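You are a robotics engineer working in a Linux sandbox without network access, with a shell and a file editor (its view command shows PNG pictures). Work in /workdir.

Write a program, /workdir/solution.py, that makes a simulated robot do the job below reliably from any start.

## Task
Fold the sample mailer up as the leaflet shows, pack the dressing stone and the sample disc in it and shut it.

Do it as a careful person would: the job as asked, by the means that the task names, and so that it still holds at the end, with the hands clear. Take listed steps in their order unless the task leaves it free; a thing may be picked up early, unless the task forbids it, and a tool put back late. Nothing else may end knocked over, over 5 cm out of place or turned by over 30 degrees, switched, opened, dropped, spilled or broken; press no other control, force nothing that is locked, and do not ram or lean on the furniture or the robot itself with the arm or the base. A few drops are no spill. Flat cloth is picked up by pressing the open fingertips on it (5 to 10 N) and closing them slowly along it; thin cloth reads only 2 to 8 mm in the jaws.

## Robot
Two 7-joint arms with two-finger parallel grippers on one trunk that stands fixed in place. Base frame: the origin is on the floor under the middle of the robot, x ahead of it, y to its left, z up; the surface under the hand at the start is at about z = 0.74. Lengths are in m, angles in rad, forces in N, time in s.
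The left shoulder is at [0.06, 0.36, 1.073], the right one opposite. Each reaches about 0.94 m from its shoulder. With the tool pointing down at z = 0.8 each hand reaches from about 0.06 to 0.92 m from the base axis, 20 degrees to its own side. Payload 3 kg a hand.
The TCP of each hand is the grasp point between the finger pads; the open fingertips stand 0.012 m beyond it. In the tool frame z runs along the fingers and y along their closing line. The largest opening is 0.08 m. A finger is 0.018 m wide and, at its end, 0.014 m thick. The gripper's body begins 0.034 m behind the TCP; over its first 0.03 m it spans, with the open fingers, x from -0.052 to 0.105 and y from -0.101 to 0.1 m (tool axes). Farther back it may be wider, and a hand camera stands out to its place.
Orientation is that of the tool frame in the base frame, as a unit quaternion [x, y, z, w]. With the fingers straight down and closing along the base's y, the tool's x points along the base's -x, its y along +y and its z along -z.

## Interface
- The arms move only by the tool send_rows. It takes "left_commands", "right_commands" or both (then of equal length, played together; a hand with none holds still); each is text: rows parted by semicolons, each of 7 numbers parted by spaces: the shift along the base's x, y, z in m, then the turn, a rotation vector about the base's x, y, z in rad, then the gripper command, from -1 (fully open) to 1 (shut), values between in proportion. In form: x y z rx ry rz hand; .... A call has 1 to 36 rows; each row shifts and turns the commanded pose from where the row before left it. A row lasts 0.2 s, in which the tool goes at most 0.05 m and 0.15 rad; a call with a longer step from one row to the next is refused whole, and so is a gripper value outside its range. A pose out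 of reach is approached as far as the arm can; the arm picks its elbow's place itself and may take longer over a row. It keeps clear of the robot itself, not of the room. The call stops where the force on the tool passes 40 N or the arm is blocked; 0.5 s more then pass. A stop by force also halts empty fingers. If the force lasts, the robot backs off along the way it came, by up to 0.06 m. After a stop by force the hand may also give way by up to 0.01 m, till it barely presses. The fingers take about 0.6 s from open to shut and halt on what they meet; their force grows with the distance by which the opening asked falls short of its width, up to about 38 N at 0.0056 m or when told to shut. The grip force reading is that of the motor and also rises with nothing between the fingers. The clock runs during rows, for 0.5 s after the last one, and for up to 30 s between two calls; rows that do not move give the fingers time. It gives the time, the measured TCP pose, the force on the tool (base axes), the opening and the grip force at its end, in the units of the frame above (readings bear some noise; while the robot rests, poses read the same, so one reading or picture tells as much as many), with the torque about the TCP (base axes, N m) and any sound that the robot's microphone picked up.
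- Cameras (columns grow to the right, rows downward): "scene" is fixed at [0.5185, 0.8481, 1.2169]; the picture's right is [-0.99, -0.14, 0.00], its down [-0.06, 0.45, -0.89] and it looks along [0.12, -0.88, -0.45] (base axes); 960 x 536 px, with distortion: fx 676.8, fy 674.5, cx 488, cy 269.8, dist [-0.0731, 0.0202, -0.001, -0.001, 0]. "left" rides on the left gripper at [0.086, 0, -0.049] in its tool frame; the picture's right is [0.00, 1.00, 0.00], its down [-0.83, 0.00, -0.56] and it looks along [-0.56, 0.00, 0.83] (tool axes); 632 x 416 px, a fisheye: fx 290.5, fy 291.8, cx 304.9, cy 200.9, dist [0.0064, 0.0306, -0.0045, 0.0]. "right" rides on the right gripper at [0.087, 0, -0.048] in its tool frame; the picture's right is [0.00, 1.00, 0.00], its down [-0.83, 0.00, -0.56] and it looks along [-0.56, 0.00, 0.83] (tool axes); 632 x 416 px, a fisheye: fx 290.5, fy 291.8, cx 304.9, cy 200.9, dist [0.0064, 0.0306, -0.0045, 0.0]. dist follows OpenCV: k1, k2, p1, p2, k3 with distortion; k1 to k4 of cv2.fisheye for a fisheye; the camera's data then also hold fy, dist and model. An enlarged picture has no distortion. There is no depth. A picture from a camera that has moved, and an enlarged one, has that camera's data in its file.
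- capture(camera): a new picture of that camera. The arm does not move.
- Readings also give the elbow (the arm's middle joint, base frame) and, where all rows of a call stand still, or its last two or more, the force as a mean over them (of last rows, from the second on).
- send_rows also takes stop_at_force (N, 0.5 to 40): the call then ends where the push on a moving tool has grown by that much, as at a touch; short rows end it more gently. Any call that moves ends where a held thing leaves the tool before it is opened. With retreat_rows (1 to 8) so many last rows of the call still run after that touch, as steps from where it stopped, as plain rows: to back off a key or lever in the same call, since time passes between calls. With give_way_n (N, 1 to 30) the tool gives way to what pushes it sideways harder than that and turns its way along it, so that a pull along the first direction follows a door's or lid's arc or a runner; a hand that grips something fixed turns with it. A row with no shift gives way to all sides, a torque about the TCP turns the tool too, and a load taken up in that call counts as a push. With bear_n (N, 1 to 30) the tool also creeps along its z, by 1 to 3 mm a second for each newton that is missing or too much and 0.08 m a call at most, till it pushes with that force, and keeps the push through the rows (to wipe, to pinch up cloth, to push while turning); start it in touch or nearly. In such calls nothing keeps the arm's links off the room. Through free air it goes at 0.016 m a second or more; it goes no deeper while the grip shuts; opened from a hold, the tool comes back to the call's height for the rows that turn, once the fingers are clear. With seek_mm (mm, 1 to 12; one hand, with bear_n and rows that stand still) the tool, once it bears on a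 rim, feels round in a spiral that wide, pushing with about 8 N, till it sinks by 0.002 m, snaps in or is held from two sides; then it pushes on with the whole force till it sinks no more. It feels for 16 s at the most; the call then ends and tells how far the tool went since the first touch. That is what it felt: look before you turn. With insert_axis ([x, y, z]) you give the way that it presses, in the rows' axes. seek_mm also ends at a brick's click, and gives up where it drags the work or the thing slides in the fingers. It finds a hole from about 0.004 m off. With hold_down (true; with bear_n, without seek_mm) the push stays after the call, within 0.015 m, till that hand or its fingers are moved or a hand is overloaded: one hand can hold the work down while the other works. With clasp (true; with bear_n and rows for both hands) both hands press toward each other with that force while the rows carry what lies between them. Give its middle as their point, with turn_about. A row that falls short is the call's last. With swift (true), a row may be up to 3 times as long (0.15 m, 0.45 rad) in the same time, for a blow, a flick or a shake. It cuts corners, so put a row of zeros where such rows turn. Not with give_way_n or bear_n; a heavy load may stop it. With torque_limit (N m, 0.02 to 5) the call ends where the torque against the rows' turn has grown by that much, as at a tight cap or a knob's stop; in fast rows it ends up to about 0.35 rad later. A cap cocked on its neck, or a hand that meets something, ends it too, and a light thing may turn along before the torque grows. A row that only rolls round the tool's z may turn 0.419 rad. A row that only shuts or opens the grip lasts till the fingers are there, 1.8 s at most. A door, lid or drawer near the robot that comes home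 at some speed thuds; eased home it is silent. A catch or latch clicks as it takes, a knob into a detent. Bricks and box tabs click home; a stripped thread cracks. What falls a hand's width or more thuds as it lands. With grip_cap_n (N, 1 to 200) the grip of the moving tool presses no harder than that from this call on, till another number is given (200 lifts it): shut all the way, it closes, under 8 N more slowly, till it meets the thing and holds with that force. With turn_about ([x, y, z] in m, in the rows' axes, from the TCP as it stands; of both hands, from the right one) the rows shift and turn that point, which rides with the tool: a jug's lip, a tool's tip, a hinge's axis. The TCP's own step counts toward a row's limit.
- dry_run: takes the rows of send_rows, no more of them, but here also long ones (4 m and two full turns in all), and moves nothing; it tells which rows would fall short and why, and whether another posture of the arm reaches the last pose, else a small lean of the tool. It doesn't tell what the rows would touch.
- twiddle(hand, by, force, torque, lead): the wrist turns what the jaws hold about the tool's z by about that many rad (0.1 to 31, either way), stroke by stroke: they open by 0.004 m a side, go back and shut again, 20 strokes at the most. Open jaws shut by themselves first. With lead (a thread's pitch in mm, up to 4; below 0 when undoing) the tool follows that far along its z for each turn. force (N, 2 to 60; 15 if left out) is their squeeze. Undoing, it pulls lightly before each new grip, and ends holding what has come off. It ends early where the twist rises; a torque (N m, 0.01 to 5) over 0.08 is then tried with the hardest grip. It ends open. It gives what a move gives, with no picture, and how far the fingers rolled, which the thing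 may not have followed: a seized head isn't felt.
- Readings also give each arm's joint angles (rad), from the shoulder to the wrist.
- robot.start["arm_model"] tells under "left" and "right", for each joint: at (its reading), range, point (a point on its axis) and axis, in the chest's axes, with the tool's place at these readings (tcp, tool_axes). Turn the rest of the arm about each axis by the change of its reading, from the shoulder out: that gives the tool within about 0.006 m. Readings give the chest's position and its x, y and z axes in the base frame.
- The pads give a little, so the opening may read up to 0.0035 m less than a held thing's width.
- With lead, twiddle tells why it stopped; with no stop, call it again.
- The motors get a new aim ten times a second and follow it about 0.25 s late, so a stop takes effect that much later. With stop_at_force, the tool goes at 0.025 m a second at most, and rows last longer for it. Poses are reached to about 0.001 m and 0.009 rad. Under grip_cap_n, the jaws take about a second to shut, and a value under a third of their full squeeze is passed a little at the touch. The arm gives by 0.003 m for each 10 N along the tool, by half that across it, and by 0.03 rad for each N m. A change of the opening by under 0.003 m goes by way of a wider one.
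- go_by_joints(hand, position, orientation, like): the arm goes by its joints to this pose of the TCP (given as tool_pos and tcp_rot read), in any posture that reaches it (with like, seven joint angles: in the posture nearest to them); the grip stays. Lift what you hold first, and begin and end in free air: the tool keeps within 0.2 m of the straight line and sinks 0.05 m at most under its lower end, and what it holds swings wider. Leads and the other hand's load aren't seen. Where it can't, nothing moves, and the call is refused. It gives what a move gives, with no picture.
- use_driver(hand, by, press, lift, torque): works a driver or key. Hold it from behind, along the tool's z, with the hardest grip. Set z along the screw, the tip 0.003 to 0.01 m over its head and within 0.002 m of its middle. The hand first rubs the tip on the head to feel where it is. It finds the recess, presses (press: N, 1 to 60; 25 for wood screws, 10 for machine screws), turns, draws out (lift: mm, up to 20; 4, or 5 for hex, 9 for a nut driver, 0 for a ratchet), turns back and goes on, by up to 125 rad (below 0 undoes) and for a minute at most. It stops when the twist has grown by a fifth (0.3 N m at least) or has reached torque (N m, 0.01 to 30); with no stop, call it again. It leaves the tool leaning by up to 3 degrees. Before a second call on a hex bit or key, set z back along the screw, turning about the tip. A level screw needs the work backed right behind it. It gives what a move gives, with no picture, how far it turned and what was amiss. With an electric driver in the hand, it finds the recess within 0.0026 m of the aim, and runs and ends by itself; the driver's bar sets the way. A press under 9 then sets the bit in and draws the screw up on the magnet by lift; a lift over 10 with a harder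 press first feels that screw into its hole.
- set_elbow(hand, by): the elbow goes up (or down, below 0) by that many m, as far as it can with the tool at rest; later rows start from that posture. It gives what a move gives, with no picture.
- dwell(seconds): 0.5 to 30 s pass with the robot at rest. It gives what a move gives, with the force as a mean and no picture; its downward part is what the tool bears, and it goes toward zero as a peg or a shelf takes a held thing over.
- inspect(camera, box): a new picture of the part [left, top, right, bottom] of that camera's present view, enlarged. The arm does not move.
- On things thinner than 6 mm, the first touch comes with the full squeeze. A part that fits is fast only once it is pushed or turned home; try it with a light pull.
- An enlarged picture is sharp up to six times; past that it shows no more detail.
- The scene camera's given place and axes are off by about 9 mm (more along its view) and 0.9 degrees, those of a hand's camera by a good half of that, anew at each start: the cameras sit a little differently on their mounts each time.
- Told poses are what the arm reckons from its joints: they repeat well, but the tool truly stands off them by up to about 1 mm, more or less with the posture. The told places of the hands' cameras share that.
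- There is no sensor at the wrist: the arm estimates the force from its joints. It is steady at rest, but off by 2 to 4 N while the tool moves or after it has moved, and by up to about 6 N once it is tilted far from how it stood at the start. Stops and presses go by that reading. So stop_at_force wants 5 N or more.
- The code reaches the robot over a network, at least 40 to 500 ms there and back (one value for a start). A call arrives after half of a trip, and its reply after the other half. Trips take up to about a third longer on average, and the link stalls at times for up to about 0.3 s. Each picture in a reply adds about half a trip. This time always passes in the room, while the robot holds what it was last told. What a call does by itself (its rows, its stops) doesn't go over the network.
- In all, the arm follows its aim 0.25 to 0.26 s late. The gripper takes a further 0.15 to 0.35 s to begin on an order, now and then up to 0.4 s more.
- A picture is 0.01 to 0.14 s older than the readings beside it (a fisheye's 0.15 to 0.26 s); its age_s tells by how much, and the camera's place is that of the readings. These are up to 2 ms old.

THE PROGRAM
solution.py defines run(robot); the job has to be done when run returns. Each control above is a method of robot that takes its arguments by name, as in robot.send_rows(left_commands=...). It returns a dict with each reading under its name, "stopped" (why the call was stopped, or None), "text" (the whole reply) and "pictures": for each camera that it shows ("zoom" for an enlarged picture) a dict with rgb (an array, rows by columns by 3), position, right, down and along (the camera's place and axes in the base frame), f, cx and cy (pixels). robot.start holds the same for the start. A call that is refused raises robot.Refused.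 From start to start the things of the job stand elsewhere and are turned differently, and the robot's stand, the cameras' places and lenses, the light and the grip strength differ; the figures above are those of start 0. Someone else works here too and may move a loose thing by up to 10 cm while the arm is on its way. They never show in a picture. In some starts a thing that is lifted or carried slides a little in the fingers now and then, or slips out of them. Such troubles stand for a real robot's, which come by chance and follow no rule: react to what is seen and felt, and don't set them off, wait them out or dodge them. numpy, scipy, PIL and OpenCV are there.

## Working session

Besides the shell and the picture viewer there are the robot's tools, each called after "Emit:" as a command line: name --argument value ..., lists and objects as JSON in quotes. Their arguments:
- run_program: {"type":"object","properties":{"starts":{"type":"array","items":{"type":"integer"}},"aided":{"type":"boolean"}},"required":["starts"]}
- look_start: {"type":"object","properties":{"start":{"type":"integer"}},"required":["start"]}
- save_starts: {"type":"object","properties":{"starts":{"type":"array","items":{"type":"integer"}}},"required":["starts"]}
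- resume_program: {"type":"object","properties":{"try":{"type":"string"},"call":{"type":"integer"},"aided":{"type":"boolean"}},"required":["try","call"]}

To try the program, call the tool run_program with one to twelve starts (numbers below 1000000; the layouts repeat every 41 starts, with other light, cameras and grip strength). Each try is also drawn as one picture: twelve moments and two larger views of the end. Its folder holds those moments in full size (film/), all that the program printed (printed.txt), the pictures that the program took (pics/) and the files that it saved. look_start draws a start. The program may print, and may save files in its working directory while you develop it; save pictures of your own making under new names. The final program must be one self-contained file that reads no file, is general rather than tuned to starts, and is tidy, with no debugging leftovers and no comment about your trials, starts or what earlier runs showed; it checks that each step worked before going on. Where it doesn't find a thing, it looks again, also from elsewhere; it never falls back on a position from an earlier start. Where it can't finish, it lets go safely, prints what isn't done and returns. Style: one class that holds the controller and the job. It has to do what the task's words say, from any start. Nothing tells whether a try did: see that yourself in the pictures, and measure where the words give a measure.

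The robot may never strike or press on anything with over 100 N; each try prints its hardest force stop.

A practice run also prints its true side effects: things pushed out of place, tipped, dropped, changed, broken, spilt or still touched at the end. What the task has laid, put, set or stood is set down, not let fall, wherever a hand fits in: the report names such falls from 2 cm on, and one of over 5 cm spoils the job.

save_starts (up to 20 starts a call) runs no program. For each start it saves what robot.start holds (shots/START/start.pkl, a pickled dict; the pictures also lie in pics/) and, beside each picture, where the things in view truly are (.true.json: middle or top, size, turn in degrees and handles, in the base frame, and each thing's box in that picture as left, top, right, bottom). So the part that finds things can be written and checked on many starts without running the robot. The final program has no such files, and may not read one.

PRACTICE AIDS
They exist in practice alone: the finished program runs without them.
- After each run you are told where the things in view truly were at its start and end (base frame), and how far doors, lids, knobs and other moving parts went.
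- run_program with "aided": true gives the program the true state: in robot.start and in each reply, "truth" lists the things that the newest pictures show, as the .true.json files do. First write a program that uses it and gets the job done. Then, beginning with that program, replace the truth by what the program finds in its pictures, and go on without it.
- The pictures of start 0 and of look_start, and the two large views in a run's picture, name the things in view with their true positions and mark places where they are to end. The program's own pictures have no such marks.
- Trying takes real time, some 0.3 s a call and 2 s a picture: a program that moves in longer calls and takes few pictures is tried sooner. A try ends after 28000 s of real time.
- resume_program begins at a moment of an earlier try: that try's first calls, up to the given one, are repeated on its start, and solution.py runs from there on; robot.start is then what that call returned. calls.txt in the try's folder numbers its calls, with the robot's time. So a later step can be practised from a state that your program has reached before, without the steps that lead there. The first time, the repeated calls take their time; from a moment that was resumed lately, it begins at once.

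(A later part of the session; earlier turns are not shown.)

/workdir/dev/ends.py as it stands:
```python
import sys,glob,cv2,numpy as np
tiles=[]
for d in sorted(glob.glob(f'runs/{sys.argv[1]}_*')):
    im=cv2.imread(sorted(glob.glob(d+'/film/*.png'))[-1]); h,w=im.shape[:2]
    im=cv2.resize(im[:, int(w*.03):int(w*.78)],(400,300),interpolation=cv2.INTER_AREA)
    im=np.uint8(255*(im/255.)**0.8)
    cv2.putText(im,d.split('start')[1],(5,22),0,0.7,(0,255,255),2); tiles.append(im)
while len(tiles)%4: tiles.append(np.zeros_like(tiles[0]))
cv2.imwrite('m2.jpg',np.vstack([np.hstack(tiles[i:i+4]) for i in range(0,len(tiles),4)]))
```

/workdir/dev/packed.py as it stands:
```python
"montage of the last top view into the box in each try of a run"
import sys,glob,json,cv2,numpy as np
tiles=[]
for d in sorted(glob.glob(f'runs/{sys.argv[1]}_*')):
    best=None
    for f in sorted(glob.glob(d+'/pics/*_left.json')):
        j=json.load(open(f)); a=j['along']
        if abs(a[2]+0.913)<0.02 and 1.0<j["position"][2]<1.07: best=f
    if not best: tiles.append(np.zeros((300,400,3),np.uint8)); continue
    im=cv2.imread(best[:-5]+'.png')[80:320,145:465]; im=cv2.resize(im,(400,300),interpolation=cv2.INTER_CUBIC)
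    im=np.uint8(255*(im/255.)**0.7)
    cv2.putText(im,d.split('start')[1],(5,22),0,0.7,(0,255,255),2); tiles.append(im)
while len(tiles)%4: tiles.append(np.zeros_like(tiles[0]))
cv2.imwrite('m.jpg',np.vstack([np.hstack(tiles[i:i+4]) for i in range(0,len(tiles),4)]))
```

View /workdir/m.jpg

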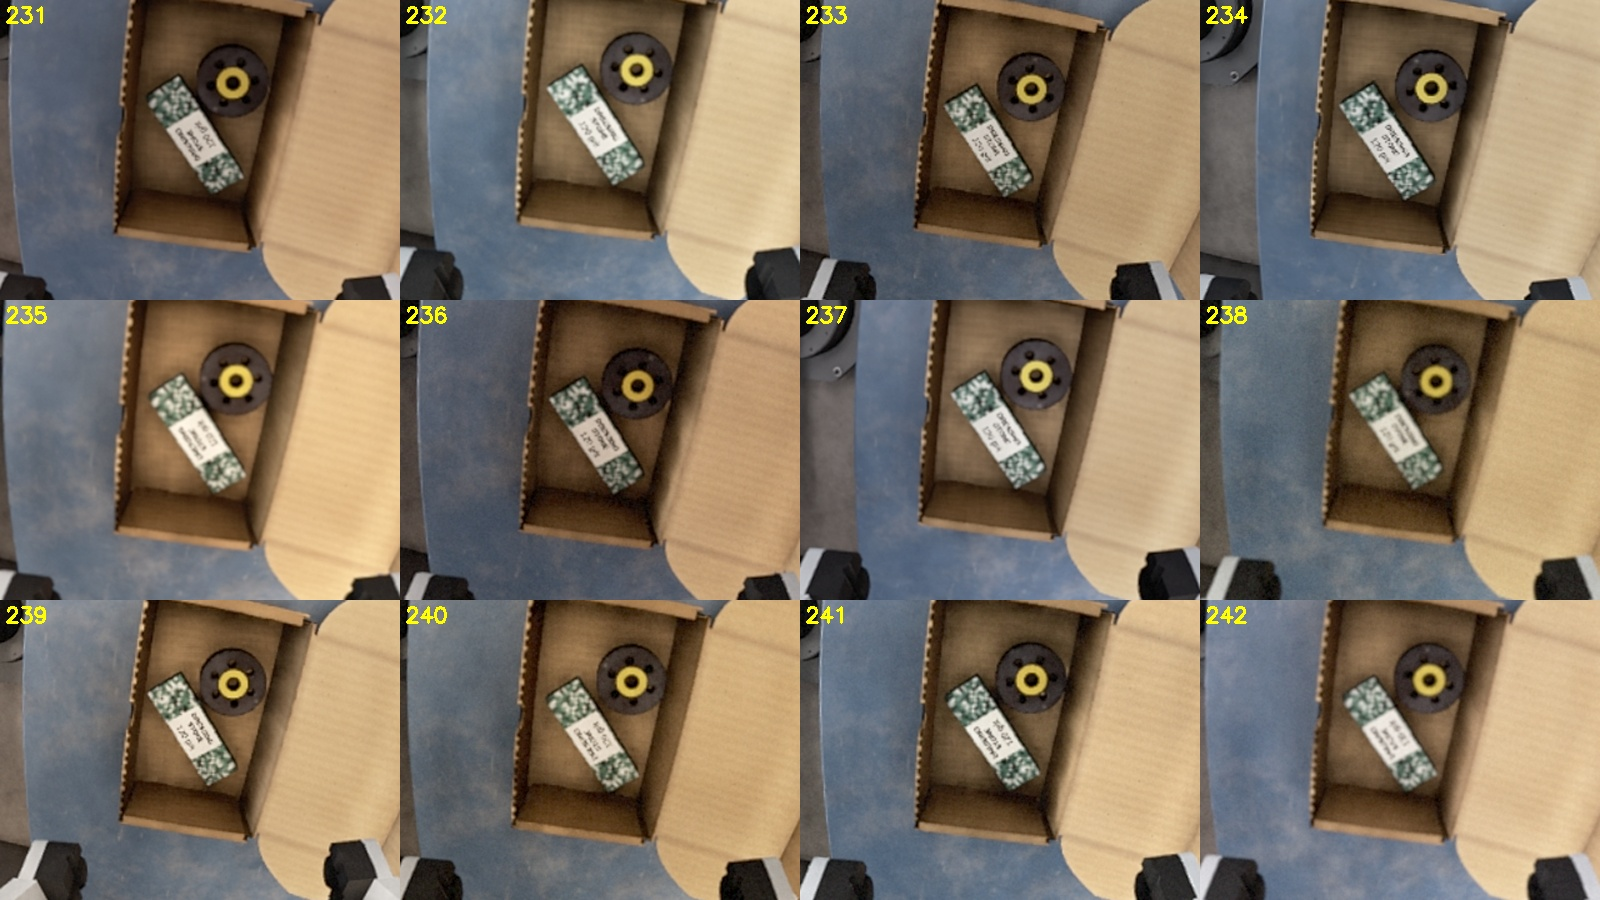

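View /workdir/m2.jpg

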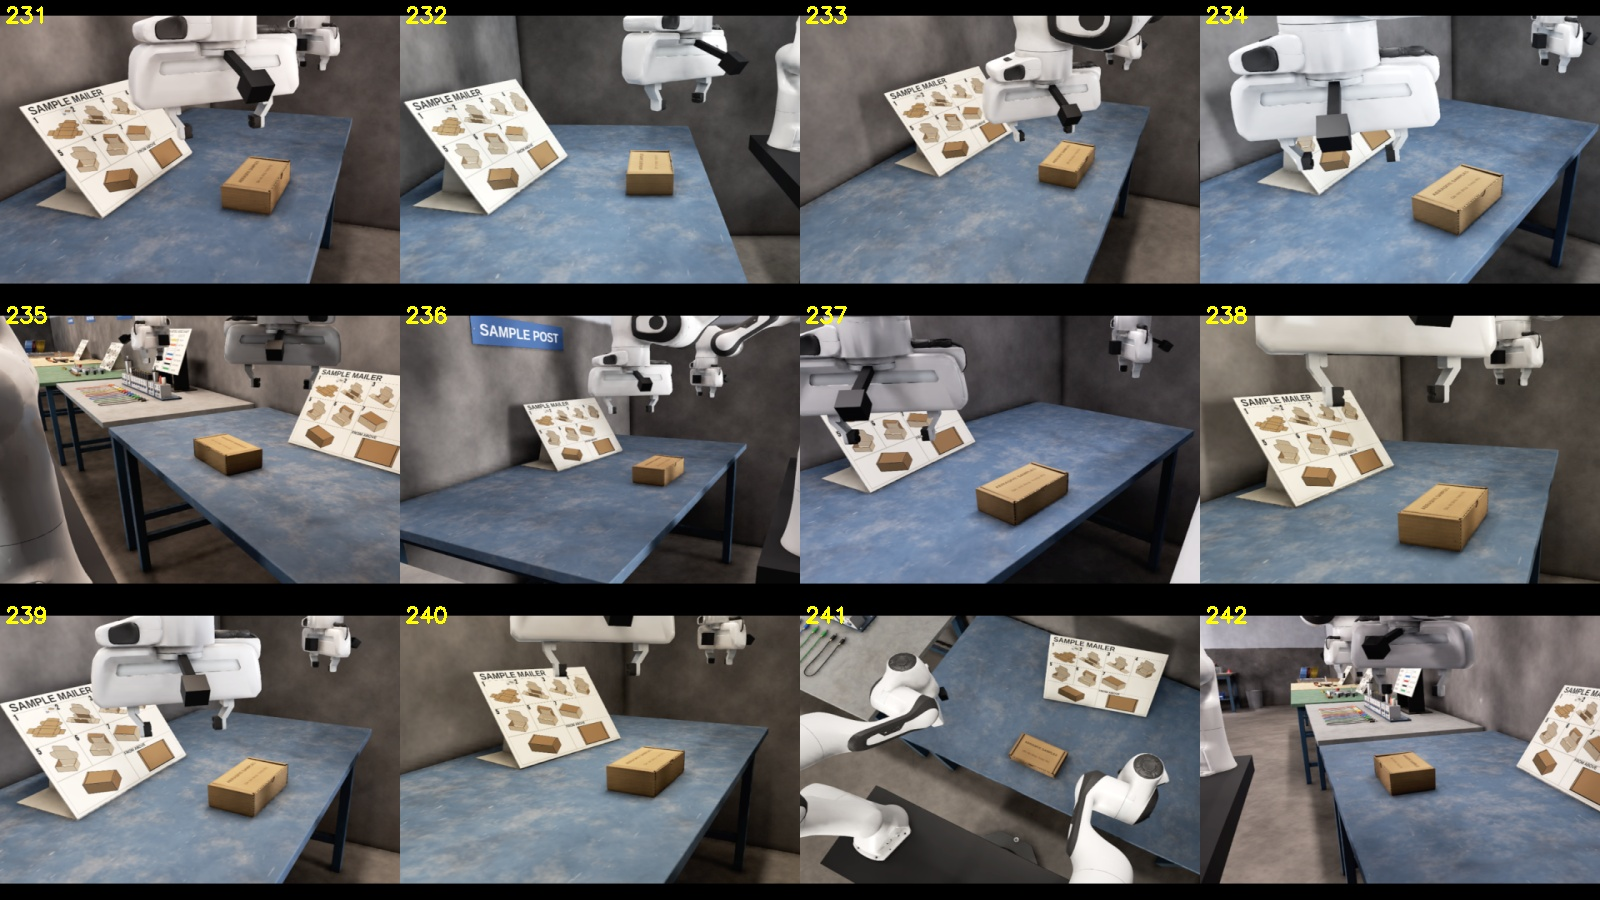

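Emit:
run_program --starts '[243,244,245,246,247]'

```text
start 243: the program ran to its end; ended at 1116 s after 433 calls; force stops 0; side effects: none; picture: runs/093_start243/film.png
truly, at the start (base frame, m): sample mailer middle [0.618, 0.157, 0.741], turned -121.0 degrees; dressing stone middle [0.512, -0.169, 0.748], turned -120.0 degrees; sample mailer inside top [0.621, 0.155, 0.743], turned -121.0 degrees; sample disc middle [0.587, 0.377, 0.748], turned -72.0 degrees; sample mailer left front ear middle [0.605, 0.297, 0.741], turned to -0.0 degrees (shut 90.0, open 0.0); sample mailer front wall middle [0.546, 0.2, 0.741], turned to 0.0 degrees (shut 90.0, open 0.0); sample mailer left outer wall middle [0.682, 0.263, 0.741], turned to -0.0 degrees (shut 90.0, open 0.0); sample mailer left wall top middle [0.699, 0.292, 0.741], turned to 0.0 degrees (shut 90.0, open 0.0); sample mailer left inner wall middle [0.717, 0.32, 0.741], turned to 0.0 degrees (shut 90.0, open 0.0); sample mailer right front ear middle [0.488, 0.102, 0.741], turned to -0.0 degrees (shut 90.0, open 0.0); sample mailer right inner wall middle [0.519, -0.007, 0.741], turned to 0.0 degrees (shut 90.0, open 0.0); sample mailer right wall top middle [0.536, 0.022, 0.741], turned to 0.0 degrees (shut 90.0, open 0.0); sample mailer right outer wall middle [0.554, 0.051, 0.741], turned to -0.0 degrees (shut 90.0, open 0.0); sample mailer left back ear middle [0.748, 0.211, 0.741], turned to 0.0 degrees (shut 90.0, open 0.0); sample mailer right back ear middle [0.63, 0.016, 0.741], turned to 0.0 degrees (shut 90.0, open 0.0); sample mailer back wall middle [0.69, 0.113, 0.741], turned to -0.0 degrees (shut 90.0, open 0.0)
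truly, at the end (base frame, m): sample mailer left wall top middle [0.567, 0.089, 0.803], turned to 82.3 degrees (shut 90.0, open 0.0); sample mailer right wall top middle [0.569, -0.091, 0.803], turned to 81.6 degrees (shut 90.0, open 0.0); sample mailer left outer wall middle [0.567, 0.093, 0.772], turned to 89.6 degrees (shut 90.0, open 0.0); sample mailer right outer wall middle [0.569, -0.094, 0.772], turned to 89.6 degrees (shut 90.0, open 0.0); sample mailer right inner wall middle [0.569, -0.087, 0.774], turned to 97.6 degrees (shut 90.0, open 0.0); sample mailer left lid wing middle [0.567, 0.078, 0.78], turned to 97.5 degrees (shut 90.0, open 0.0); sample mailer lid middle [0.568, -0.001, 0.802], turned to 89.5 degrees (shut 90.0, open 0.0); sample mailer tuck flap middle [0.517, -0.001, 0.774], turned to 90.2 degrees (shut 90.0, open 0.0); sample mailer front wall middle [0.514, -0.002, 0.772], turned to 89.1 degrees (shut 90.0, open 0.0)
truly, parts that move: sample mailer left front ear turns from 90 (shut) to 0 (open) degrees: -0 at the start, -24.8 to 161.4 on the way, 89.5 at the end; sample mailer front wall turns from 90 (shut) to 0 (open) degrees: 0 at the start, -1.9 to 147 on the way, 89.1 at the end; sample mailer left outer wall turns from 90 (shut) to 0 (open) degrees: -0 at the start, -0 to 90.6 on the way, 89.6 at the end; sample mailer left wall top turns from 90 (shut) to 0 (open) degrees: 0 at the start, 0 to 93.6 on the way, 82.3 at the end; sample mailer left inner wall turns from 90 (shut) to 0 (open) degrees: 0 at the start, 0 to 110.6 on the way, 97 at the end; sample mailer right front ear turns from 90 (shut) to 0 (open) degrees: -0 at the start, -24.8 to 159.5 on the way, 89.5 at the end; sample mailer right inner wall turns from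 90 (shut) to 0 (open) degrees: 0 at the start, 0 to 103.8 on the way, 97.6 at the end; sample mailer right wall top turns from 90 (shut) to 0 (open) degrees: 0 at the start, -0.3 to 99 on the way, 81.6 at the end
The mailer is folded, packed and shut.

start 244: the program ran to its end; ended at 929 s after 429 calls; force stops 0; side effects: none; picture: runs/093_start244/film.png
truly, at the start (base frame, m): sample mailer middle [0.59, -0.091, 0.741], turned -4.0 degrees; dressing stone middle [0.665, -0.387, 0.748], turned -81.0 degrees; sample mailer inside top [0.59, -0.087, 0.743], turned -4.0 degrees; sample disc middle [0.473, 0.306, 0.748], turned 31.0 degrees; sample mailer tuck flap middle [0.607, 0.155, 0.741], turned to -0.0 degrees (shut 90.0, open 0.0); sample mailer front wall middle [0.584, -0.175, 0.741], turned to 0.0 degrees (shut 90.0, open 0.0); sample mailer left front ear middle [0.471, -0.166, 0.741], turned to -0.0 degrees (shut 90.0, open 0.0); sample mailer lid middle [0.602, 0.076, 0.741], turned to -0.0 degrees (shut 90.0, open 0.0); sample mailer left outer wall middle [0.466, -0.082, 0.741], turned to -0.0 degrees (shut 90.0, open 0.0); sample mailer right lid wing middle [0.706, 0.069, 0.741], turned to 0.0 degrees (shut 90.0, open 0.0); sample mailer right front ear middle [0.698, -0.182, 0.741], turned to -0.0 degrees (shut 90.0, open 0.0); sample mailer left wall top middle [0.433, -0.08, 0.741], turned to -0.0 degrees (shut 90.0, open 0.0); sample mailer left inner wall middle [0.399, -0.077, 0.741], turned to -0.0 degrees (shut 90.0, open 0.0); sample mailer left lid wing middle [0.498, 0.084, 0.741], turned to 0.0 degrees (shut 90.0, open 0.0); sample mailer right outer wall middle [0.714, -0.099, 0.741], turned to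 -0.0 degrees (shut 90.0, open 0.0); sample mailer back wall middle [0.596, -0.006, 0.741], turned to -0.0 degrees (shut 90.0, open 0.0)
truly, at the end (base frame, m): sample mailer right wall top middle [0.563, -0.091, 0.803], turned to 80.8 degrees (shut 90.0, open 0.0); sample mailer left wall top middle [0.564, 0.09, 0.803], turned to 82.7 degrees (shut 90.0, open 0.0); sample mailer right outer wall middle [0.563, -0.094, 0.772], turned to 89.6 degrees (shut 90.0, open 0.0); sample mailer left outer wall middle [0.564, 0.093, 0.772], turned to 89.6 degrees (shut 90.0, open 0.0); sample mailer right inner wall middle [0.563, -0.087, 0.774], turned to 98.4 degrees (shut 90.0, open 0.0); sample mailer lid middle [0.564, -0.001, 0.801], turned to 90.3 degrees (shut 90.0, open 0.0); sample mailer tuck flap middle [0.512, 0.0, 0.773], turned to 89.3 degrees (shut 90.0, open 0.0); sample mailer front wall middle [0.509, 0.0, 0.772], turned to 89.1 degrees (shut 90.0, open 0.0); sample mailer back wall middle [0.617, -0.001, 0.772], turned to 91.3 degrees (shut 90.0, open 0.0)
truly, parts that move: sample mailer tuck flap turns from 90 (shut) to 0 (open) degrees: -0 at the start, -0.6 to 111.7 on the way, 89.3 at the end; sample mailer front wall turns from 90 (shut) to 0 (open) degrees: 0 at the start, -3.3 to 146.7 on the way, 89.1 at the end; sample mailer left front ear turns from 90 (shut) to 0 (open) degrees: -0 at the start, -23.8 to 161.8 on the way, 89.5 at the end; sample mailer lid turns from 90 (shut) to 0 (open) degrees: -0 at the start, -109 to 90.3 on the way, 90.3 at the end; sample mailer left outer wall turns from 90 (shut) to 0 (open) degrees: -0 at the start, -0.6 to 90.6 on the way, 89.6 at the end; sample mailer right lid wing turns from 90 (shut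) to 0 (open) degrees: 0 at the start, 0 to 160.2 on the way, 93.5 at the end; sample mailer right front ear turns from 90 (shut) to 0 (open) degrees: -0 at the start, -23.8 to 159.5 on the way, 89.5 at the end; sample mailer left wall top turns from 90 (shut) to 0 (open) degrees: -0 at the start, -0.2 to 98 on the way, 82.7 at the end
The mailer is folded, packed and shut.

start 245: the program ran to its end; ended at 902 s after 427 calls; force stops 0; side effects: none; picture: runs/093_start245/film.png
truly, at the start (base frame, m): sample mailer middle [0.489, -0.029, 0.741], turned -35.0 degrees; dressing stone middle [0.553, -0.291, 0.748], turned -105.0 degrees; sample mailer inside top [0.491, -0.026, 0.743], turned -35.0 degrees; sample disc middle [0.574, 0.265, 0.748], turned -22.0 degrees; sample mailer right front ear middle [0.535, -0.162, 0.741], turned to -0.0 degrees (shut 90.0, open 0.0); sample mailer left lid wing middle [0.499, 0.169, 0.741], turned to 0.0 degrees (shut 90.0, open 0.0); sample mailer tuck flap middle [0.63, 0.174, 0.741], turned to -0.0 degrees (shut 90.0, open 0.0); sample mailer lid middle [0.585, 0.109, 0.741], turned to -0.0 degrees (shut 90.0, open 0.0); sample mailer right inner wall middle [0.646, -0.138, 0.741], turned to 0.0 degrees (shut 90.0, open 0.0); sample mailer right wall top middle [0.619, -0.119, 0.741], turned to 0.0 degrees (shut 90.0, open 0.0); sample mailer right outer wall middle [0.591, -0.1, 0.741], turned to -0.0 degrees (shut 90.0, open 0.0); sample mailer left back ear middle [0.443, 0.104, 0.741], turned to 0.0 degrees (shut 90.0, open 0.0); sample mailer front wall middle [0.441, -0.098, 0.741], turned to 0.0 degrees (shut 90.0, open 0.0); sample mailer back wall middle [0.538, 0.041, 0.741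], turned to -0.0 degrees (shut 90.0, open 0.0); sample mailer right lid wing middle [0.671, 0.049, 0.741], turned to 0.0 degrees (shut 90.0, open 0.0); sample mailer left outer wall middle [0.387, 0.042, 0.741], turned to -0.0 degrees (shut 90.0, open 0.0)
truly, at the end (base frame, m): sample mailer left wall top middle [0.531, 0.091, 0.803], turned to 81.2 degrees (shut 90.0, open 0.0); sample mailer right wall top middle [0.535, -0.089, 0.803], turned to 80.9 degrees (shut 90.0, open 0.0); sample mailer left outer wall middle [0.531, 0.094, 0.772], turned to 89.6 degrees (shut 90.0, open 0.0); sample mailer right outer wall middle [0.536, -0.092, 0.772], turned to 89.6 degrees (shut 90.0, open 0.0); sample mailer left inner wall middle [0.531, 0.087, 0.774], turned to 98.0 degrees (shut 90.0, open 0.0); sample mailer left lid wing middle [0.531, 0.08, 0.78], turned to 96.6 degrees (shut 90.0, open 0.0); sample mailer right inner wall middle [0.535, -0.085, 0.774], turned to 98.3 degrees (shut 90.0, open 0.0); sample mailer lid middle [0.533, 0.001, 0.802], turned to 89.3 degrees (shut 90.0, open 0.0); sample mailer tuck flap middle [0.482, 0.0, 0.775], turned to 90.4 degrees (shut 90.0, open 0.0); sample mailer front wall middle [0.479, 0.0, 0.772], turned to 89.1 degrees (shut 90.0, open 0.0); sample mailer back wall middle [0.587, 0.002, 0.772], turned to 91.2 degrees (shut 90.0, open 0.0)
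truly, parts that move: sample mailer right front ear turns from 90 (shut) to 0 (open) degrees: -0 at the start, -24.4 to 159.4 on the way, 89.5 at the end; sample mailer left lid wing turns from 90 (shut) to 0 (open) degrees: 0 at the start, 0 to 165.5 on the way, 96.6 at the end; sample mailer tuck flap turns from 90 (shut) to 0 (open) degrees: -0 at the start, -0.2 to 110.7 on the way, 90.4 at the end; sample mailer lid turns from 90 (shut) to 0 (open) degrees: -0 at the start, -108.5 to 89.3 on the way, 89.3 at the end; sample mailer right inner wall turns from 90 (shut) to 0 (open) degrees: 0 at the start, 0 to 101.8 on the way, 98.3 at the end; sample mailer right wall top turns from 90 (shut) to 0 (open) degrees: 0 at the start, 0 to 99.1 on the way, 80.9 at the end; sample mailer right outer wall turns from 90 (shut) to 0 (open) degrees: -0 at the start, -0 to 90.5 on the way, 89.6 at the end; sample mailer left back ear turns from 90 (shut) to 0 (open) degrees: 0 at the start, -31.6 to 160.6 on the way, 89.5 at the end
The mailer is folded, packed and shut.

start 246: the program ran to its end; ended at 1153 s after 444 calls; force stops 0; side effects: none; picture: runs/093_start246/film.png
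truly, at the start (base frame, m): sample mailer middle [0.592, 0.083, 0.741], turned 55.0 degrees; dressing stone middle [0.617, -0.289, 0.748], turned 44.0 degrees; sample mailer inside top [0.589, 0.085, 0.743], turned 55.0 degrees; sample disc middle [0.618, 0.313, 0.748], turned -31.0 degrees; sample mailer left front ear middle [0.595, -0.058, 0.741], turned to -0.0 degrees (shut 90.0, open 0.0); sample mailer left inner wall middle [0.482, -0.073, 0.741], turned to 0.0 degrees (shut 90.0, open 0.0); sample mailer left wall top middle [0.501, -0.046, 0.741], turned to 0.0 degrees (shut 90.0, open 0.0); sample mailer left outer wall middle [0.521, -0.018, 0.741], turned to -0.0 degrees (shut 90.0, open 0.0); sample mailer front wall middle [0.661, 0.035, 0.741], turned to 0.0 degrees (shut 90.0, open 0.0); sample mailer left back ear middle [0.458, 0.038, 0.741], turned to 0.0 degrees (shut 90.0, open 0.0); sample mailer right back ear middle [0.589, 0.224, 0.741], turned to 0.0 degrees (shut 90.0, open 0.0); sample mailer right lid wing middle [0.514, 0.265, 0.741], turned to 0.0 degrees (shut 90.0, open 0.0); sample mailer right wall top middle [0.683, 0.212, 0.741], turned to 0.0 degrees (shut 90.0, open 0.0); sample mailer right inner wall middle [0.702, 0.239, 0.741], turned to 0.0 degrees (shut 90.0, open 0.0); sample mailer right outer wall middle [0.663, 0.184, 0.741], turned to -0.0 degrees (shut 90.0, open 0.0); sample mailer back wall middle [0.523, 0.132, 0.741], turned to -0.0 degrees (shut 90.0, open 0.0)
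truly, at the end (base frame, m): sample mailer right wall top middle [0.566, -0.093, 0.803], turned to 81.2 degrees (shut 90.0, open 0.0); sample mailer left wall top middle [0.574, 0.087, 0.803], turned to 82.7 degrees (shut 90.0, open 0.0); sample mailer right outer wall middle [0.565, -0.096, 0.772], turned to 89.6 degrees (shut 90.0, open 0.0); sample mailer right inner wall middle [0.566, -0.089, 0.774], turned to 98.1 degrees (shut 90.0, open 0.0); sample mailer left outer wall middle [0.574, 0.091, 0.772], turned to 89.6 degrees (shut 90.0, open 0.0); sample mailer left inner wall middle [0.574, 0.084, 0.773], turned to 96.6 degrees (shut 90.0, open 0.0); sample mailer lid middle [0.57, -0.003, 0.801], turned to 90.4 degrees (shut 90.0, open 0.0); sample mailer tuck flap middle [0.518, 0.0, 0.772], turned to 89.2 degrees (shut 90.0, open 0.0); sample mailer front wall middle [0.515, 0.0, 0.772], turned to 89.1 degrees (shut 90.0, open 0.0); sample mailer back wall middle [0.623, -0.005, 0.772], turned to 91.2 degrees (shut 90.0, open 0.0)
truly, parts that move: sample mailer left front ear turns from 90 (shut) to 0 (open) degrees: -0 at the start, -22.8 to 162.1 on the way, 89.5 at the end; sample mailer left inner wall turns from 90 (shut) to 0 (open) degrees: 0 at the start, -1.6 to 107.9 on the way, 96.6 at the end; sample mailer left wall top turns from 90 (shut) to 0 (open) degrees: 0 at the start, -0.3 to 98.9 on the way, 82.7 at the end; sample mailer left outer wall turns from 90 (shut) to 0 (open) degrees: -0 at the start, -0.4 to 90.5 on the way, 89.6 at the end; sample mailer front wall turns from 90 (shut) to 0 (open) degrees: 0 at the start, -3.6 to 146.3 on the way, 89.1 at the end; sample mailer left back ear turns from 90 (shut) to 0 (open) degrees: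 0 at the start, -29.8 to 159.8 on the way, 89.5 at the end; sample mailer right back ear turns from 90 (shut) to 0 (open) degrees: 0 at the start, -29.8 to 158.3 on the way, 89.5 at the end; sample mailer right lid wing turns from 90 (shut) to 0 (open) degrees: 0 at the start, 0 to 162.3 on the way, 95.5 at the end
The mailer is folded, packed and shut.

start 247: the program ran to its end; ended at 911 s after 433 calls; force stops 0; side effects: none; picture: runs/093_start247/film.png
truly, at the start (base frame, m): sample mailer middle [0.622, 0.028, 0.741], turned 173.0 degrees; dressing stone middle [0.648, -0.346, 0.748], turned -166.0 degrees; sample mailer inside top [0.621, 0.024, 0.743], turned 173.0 degrees; sample disc middle [0.704, 0.242, 0.748], turned -60.0 degrees; sample mailer right front ear middle [0.519, 0.124, 0.741], turned to -0.0 degrees (shut 90.0, open 0.0); sample mailer tuck flap middle [0.592, -0.217, 0.741], turned to -0.0 degrees (shut 90.0, open 0.0); sample mailer front wall middle [0.632, 0.112, 0.741], turned to 0.0 degrees (shut 90.0, open 0.0); sample mailer lid middle [0.602, -0.138, 0.741], turned to -0.0 degrees (shut 90.0, open 0.0); sample mailer right outer wall middle [0.498, 0.043, 0.741], turned to -0.0 degrees (shut 90.0, open 0.0); sample mailer right lid wing middle [0.498, -0.126, 0.741], turned to 0.0 degrees (shut 90.0, open 0.0); sample mailer right wall top middle [0.465, 0.047, 0.741], turned to 0.0 degrees (shut 90.0, open 0.0); sample mailer right inner wall middle [0.432, 0.051, 0.741], turned to 0.0 degrees (shut 90.0, open 0.0); sample mailer left lid wing middle [0.705, -0.151, 0.741], turned to 0.0 degrees (shut 90.0, open 0.0); sample mailer back wall middle [0.611, -0.056, 0.741], turned to -0.0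 degrees (shut 90.0, open 0.0); sample mailer right back ear middle [0.499, -0.041, 0.741], turned to 0.0 degrees (shut 90.0, open 0.0); sample mailer left front ear middle [0.744, 0.097, 0.741], turned to -0.0 degrees (shut 90.0, open 0.0)
truly, at the end (base frame, m): sample mailer left wall top middle [0.567, 0.091, 0.803], turned to 82.3 degrees (shut 90.0, open 0.0); sample mailer right wall top middle [0.574, -0.09, 0.803], turned to 84.0 degrees (shut 90.0, open 0.0); sample mailer left outer wall middle [0.567, 0.094, 0.772], turned to 89.6 degrees (shut 90.0, open 0.0); sample mailer right outer wall middle [0.574, -0.093, 0.772], turned to 89.6 degrees (shut 90.0, open 0.0); sample mailer left inner wall middle [0.568, 0.087, 0.773], turned to 96.9 degrees (shut 90.0, open 0.0); sample mailer left lid wing middle [0.569, 0.081, 0.779], turned to 94.5 degrees (shut 90.0, open 0.0); sample mailer right inner wall middle [0.574, -0.086, 0.773], turned to 95.3 degrees (shut 90.0, open 0.0); sample mailer lid middle [0.571, 0.0, 0.801], turned to 90.6 degrees (shut 90.0, open 0.0); sample mailer tuck flap middle [0.519, -0.001, 0.773], turned to 89.0 degrees (shut 90.0, open 0.0); sample mailer front wall middle [0.516, -0.002, 0.772], turned to 89.4 degrees (shut 90.0, open 0.0); sample mailer back wall middle [0.624, 0.002, 0.772], turned to 91.0 degrees (shut 90.0, open 0.0)
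truly, parts that move: sample mailer right front ear turns from 90 (shut) to 0 (open) degrees: -0 at the start, -22.6 to 161.3 on the way, 89.5 at the end; sample mailer tuck flap turns from 90 (shut) to 0 (open) degrees: -0 at the start, -0.7 to 111.2 on the way, 89 at the end; sample mailer front wall turns from 90 (shut) to 0 (open) degrees: 0 at the start, -2.4 to 146.2 on the way, 89.4 at the end; sample mailer lid turns from 90 (shut) to 0 (open) degrees: -0 at the start, -108.6 to 90.6 on the way, 90.6 at the end; sample mailer right outer wall turns from 90 (shut) to 0 (open) degrees: -0 at the start, -0.7 to 90.5 on the way, 89.6 at the end; sample mailer right lid wing turns from 90 (shut) to 0 (open) degrees: 0 at the start, 0 to 161.1 on the way, 94 at the end; sample mailer right wall top turns from 90 (shut) to 0 (open) degrees: 0 at the start, -0.4 to 98.9 on the way, 84 at the end; sample mailer right inner wall turns from 90 (shut) to 0 (open) degrees: 0 at the start, 0 to 110.3 on the way, 95.3 at the end
The mailer is folded, packed and shut.
```

```bash
cd /workdir; python3 dev/packed.py 093; python3 dev/ends.py 093; python3 -c "
import cv2,numpy as np
a=cv2.imread('m.jpg');b=cv2.imread('m2.jpg')
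r=lambda i: np.hstack([i[:300],i[300:600,:400]])
cv2.imwrite('m3.jpg',cv2.resize(np.vstack([r(a),r(b)]),None,fx=.85,fy=.85,interpolation=cv2.INTER_AREA))"; cmp solution.py dev/solution_091.py && cmp solution.py runs/093_start247/solution.py && echo same; grep -H Setback runs/09[0-3]_*/printed.txt | cut -c1-110; grep -l "folded, packed and shut" runs/09[0-3]_*/printed.txt | wc -l; for s in 091_start221 091_start223 092_start233; do echo "== $s"; ls runs/$s/pics/*.png | xargs -n1 basename | sed 's/.png//; s/_left/L/; s/_right/R/; s/_scene/S/' | tr '\n' ' '; echo; done
```

```text
same
runs/090_start208/printed.txt:Setback: stopped in row 3 (left hand): the held thing left the tool; the command
runs/090_start212/printed.txt:Setback: stopped in row 12 (left hand): the held thing left the tool; the comman
runs/090_start212/printed.txt:Setback: stopped in row 13 (left hand): the held thing left the tool; the comman
runs/090_start216/printed.txt:Setback: stopped in row 26 (right hand): the held thing left the tool; the comma
runs/090_start216/printed.txt:Setback: stopped in row 11 (right hand): the held thing left the tool; the comma
runs/091_start221/printed.txt:Setback: stopped in row 8 (right hand): the held thing left the tool; the comman
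runs/091_start223/printed.txt:Setback: stopped in row 12 (left hand): the held thing left the tool; the comman
runs/091_start229/printed.txt:Setback: the floor did not stay up
runs/092_start233/printed.txt:Setback: stopped in row 2 (left hand): the held thing left the tool; the command
41
== 091_start221
000L 000R 000S 003L 005R 008L 009R 014L 015R 019L 020R 026R 039L 040R 045R 049R 053R 068L 080L 082R 085L 086R 098L 099R 121L 125L 140L 141R 160L 161R 180L 181R 193L 194R 216R 219R 248L 251L 259L 262L 276L 279L 308L 311L 334R 337R 356R 359R 372R 375R 379R 390R 393R 396R 403L 404R 408L 419L 420R 423L 442L 445L 466R 469R 478L 479R 491R 494R 507L 508R 511L 512R 
== 091_start223
000L 000R 000S 003L 004R 008L 009R 013L 014R 018L 019R 024R 038L 051L 052R 056L 057R 069L 070R 092L 096L 112L 113R 130L 131R 151L 152R 166L 167R 189R 192R 221L 224L 232L 235L 249L 252L 278L 281L 302R 305R 327R 330R 343R 346R 350R 361R 364R 367R 375L 376R 380L 390L 391R 394L 397L 404L 405R 409L 419L 420R 423L 443L 446L 467R 470R 476L 477R 490R 493R 506L 507R 510L 511R 
== 092_start233
000L 000R 000S 003L 004R 008L 009R 013L 014R 018L 019R 024R 038L 050L 051R 056L 069L 070R 073L 074R 085L 086R 109R 112R 128L 129R 148L 149R 168L 169R 182L 183R 205R 208R 237L 240L 248L 251L 265L 268L 287L 290L 311R 314R 336R 339R 354R 358R 362R 372R 375R 379R 386L 387R 391L 402L 403R 406L 427L 430L 451R 454R 460L 461R 474R 477R 490L 491R 494L 495R 
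```

View /workdir/m3.jpg

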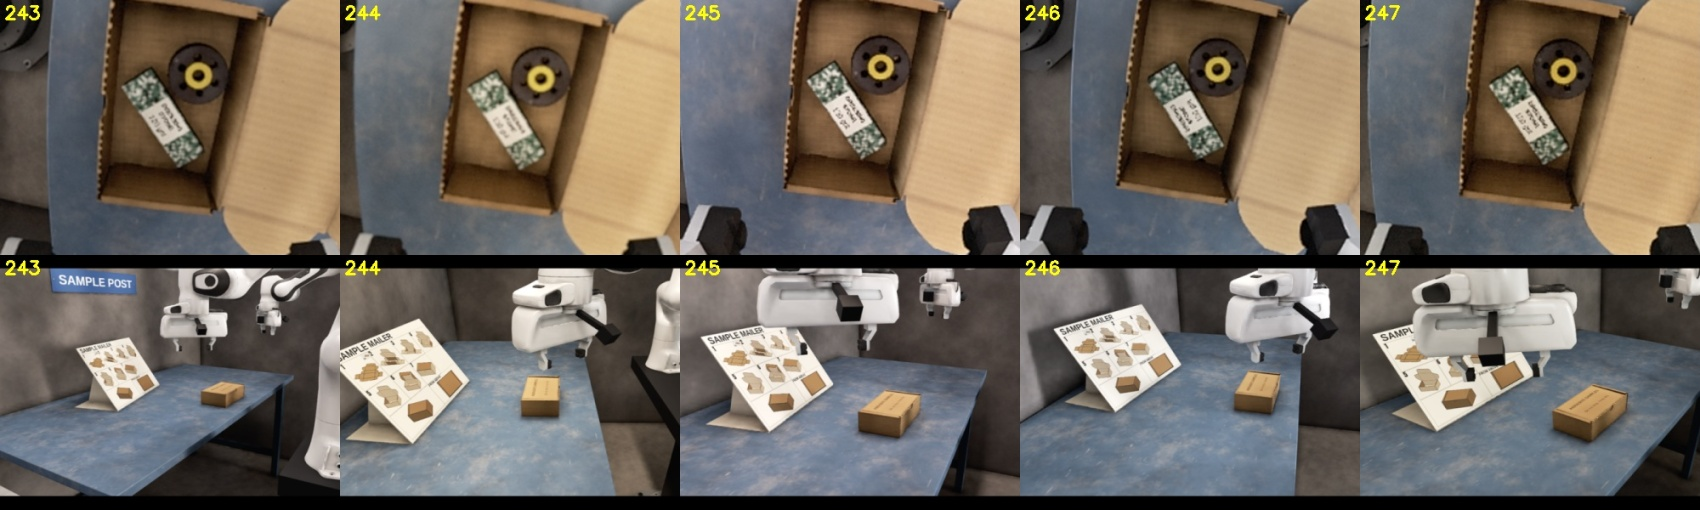

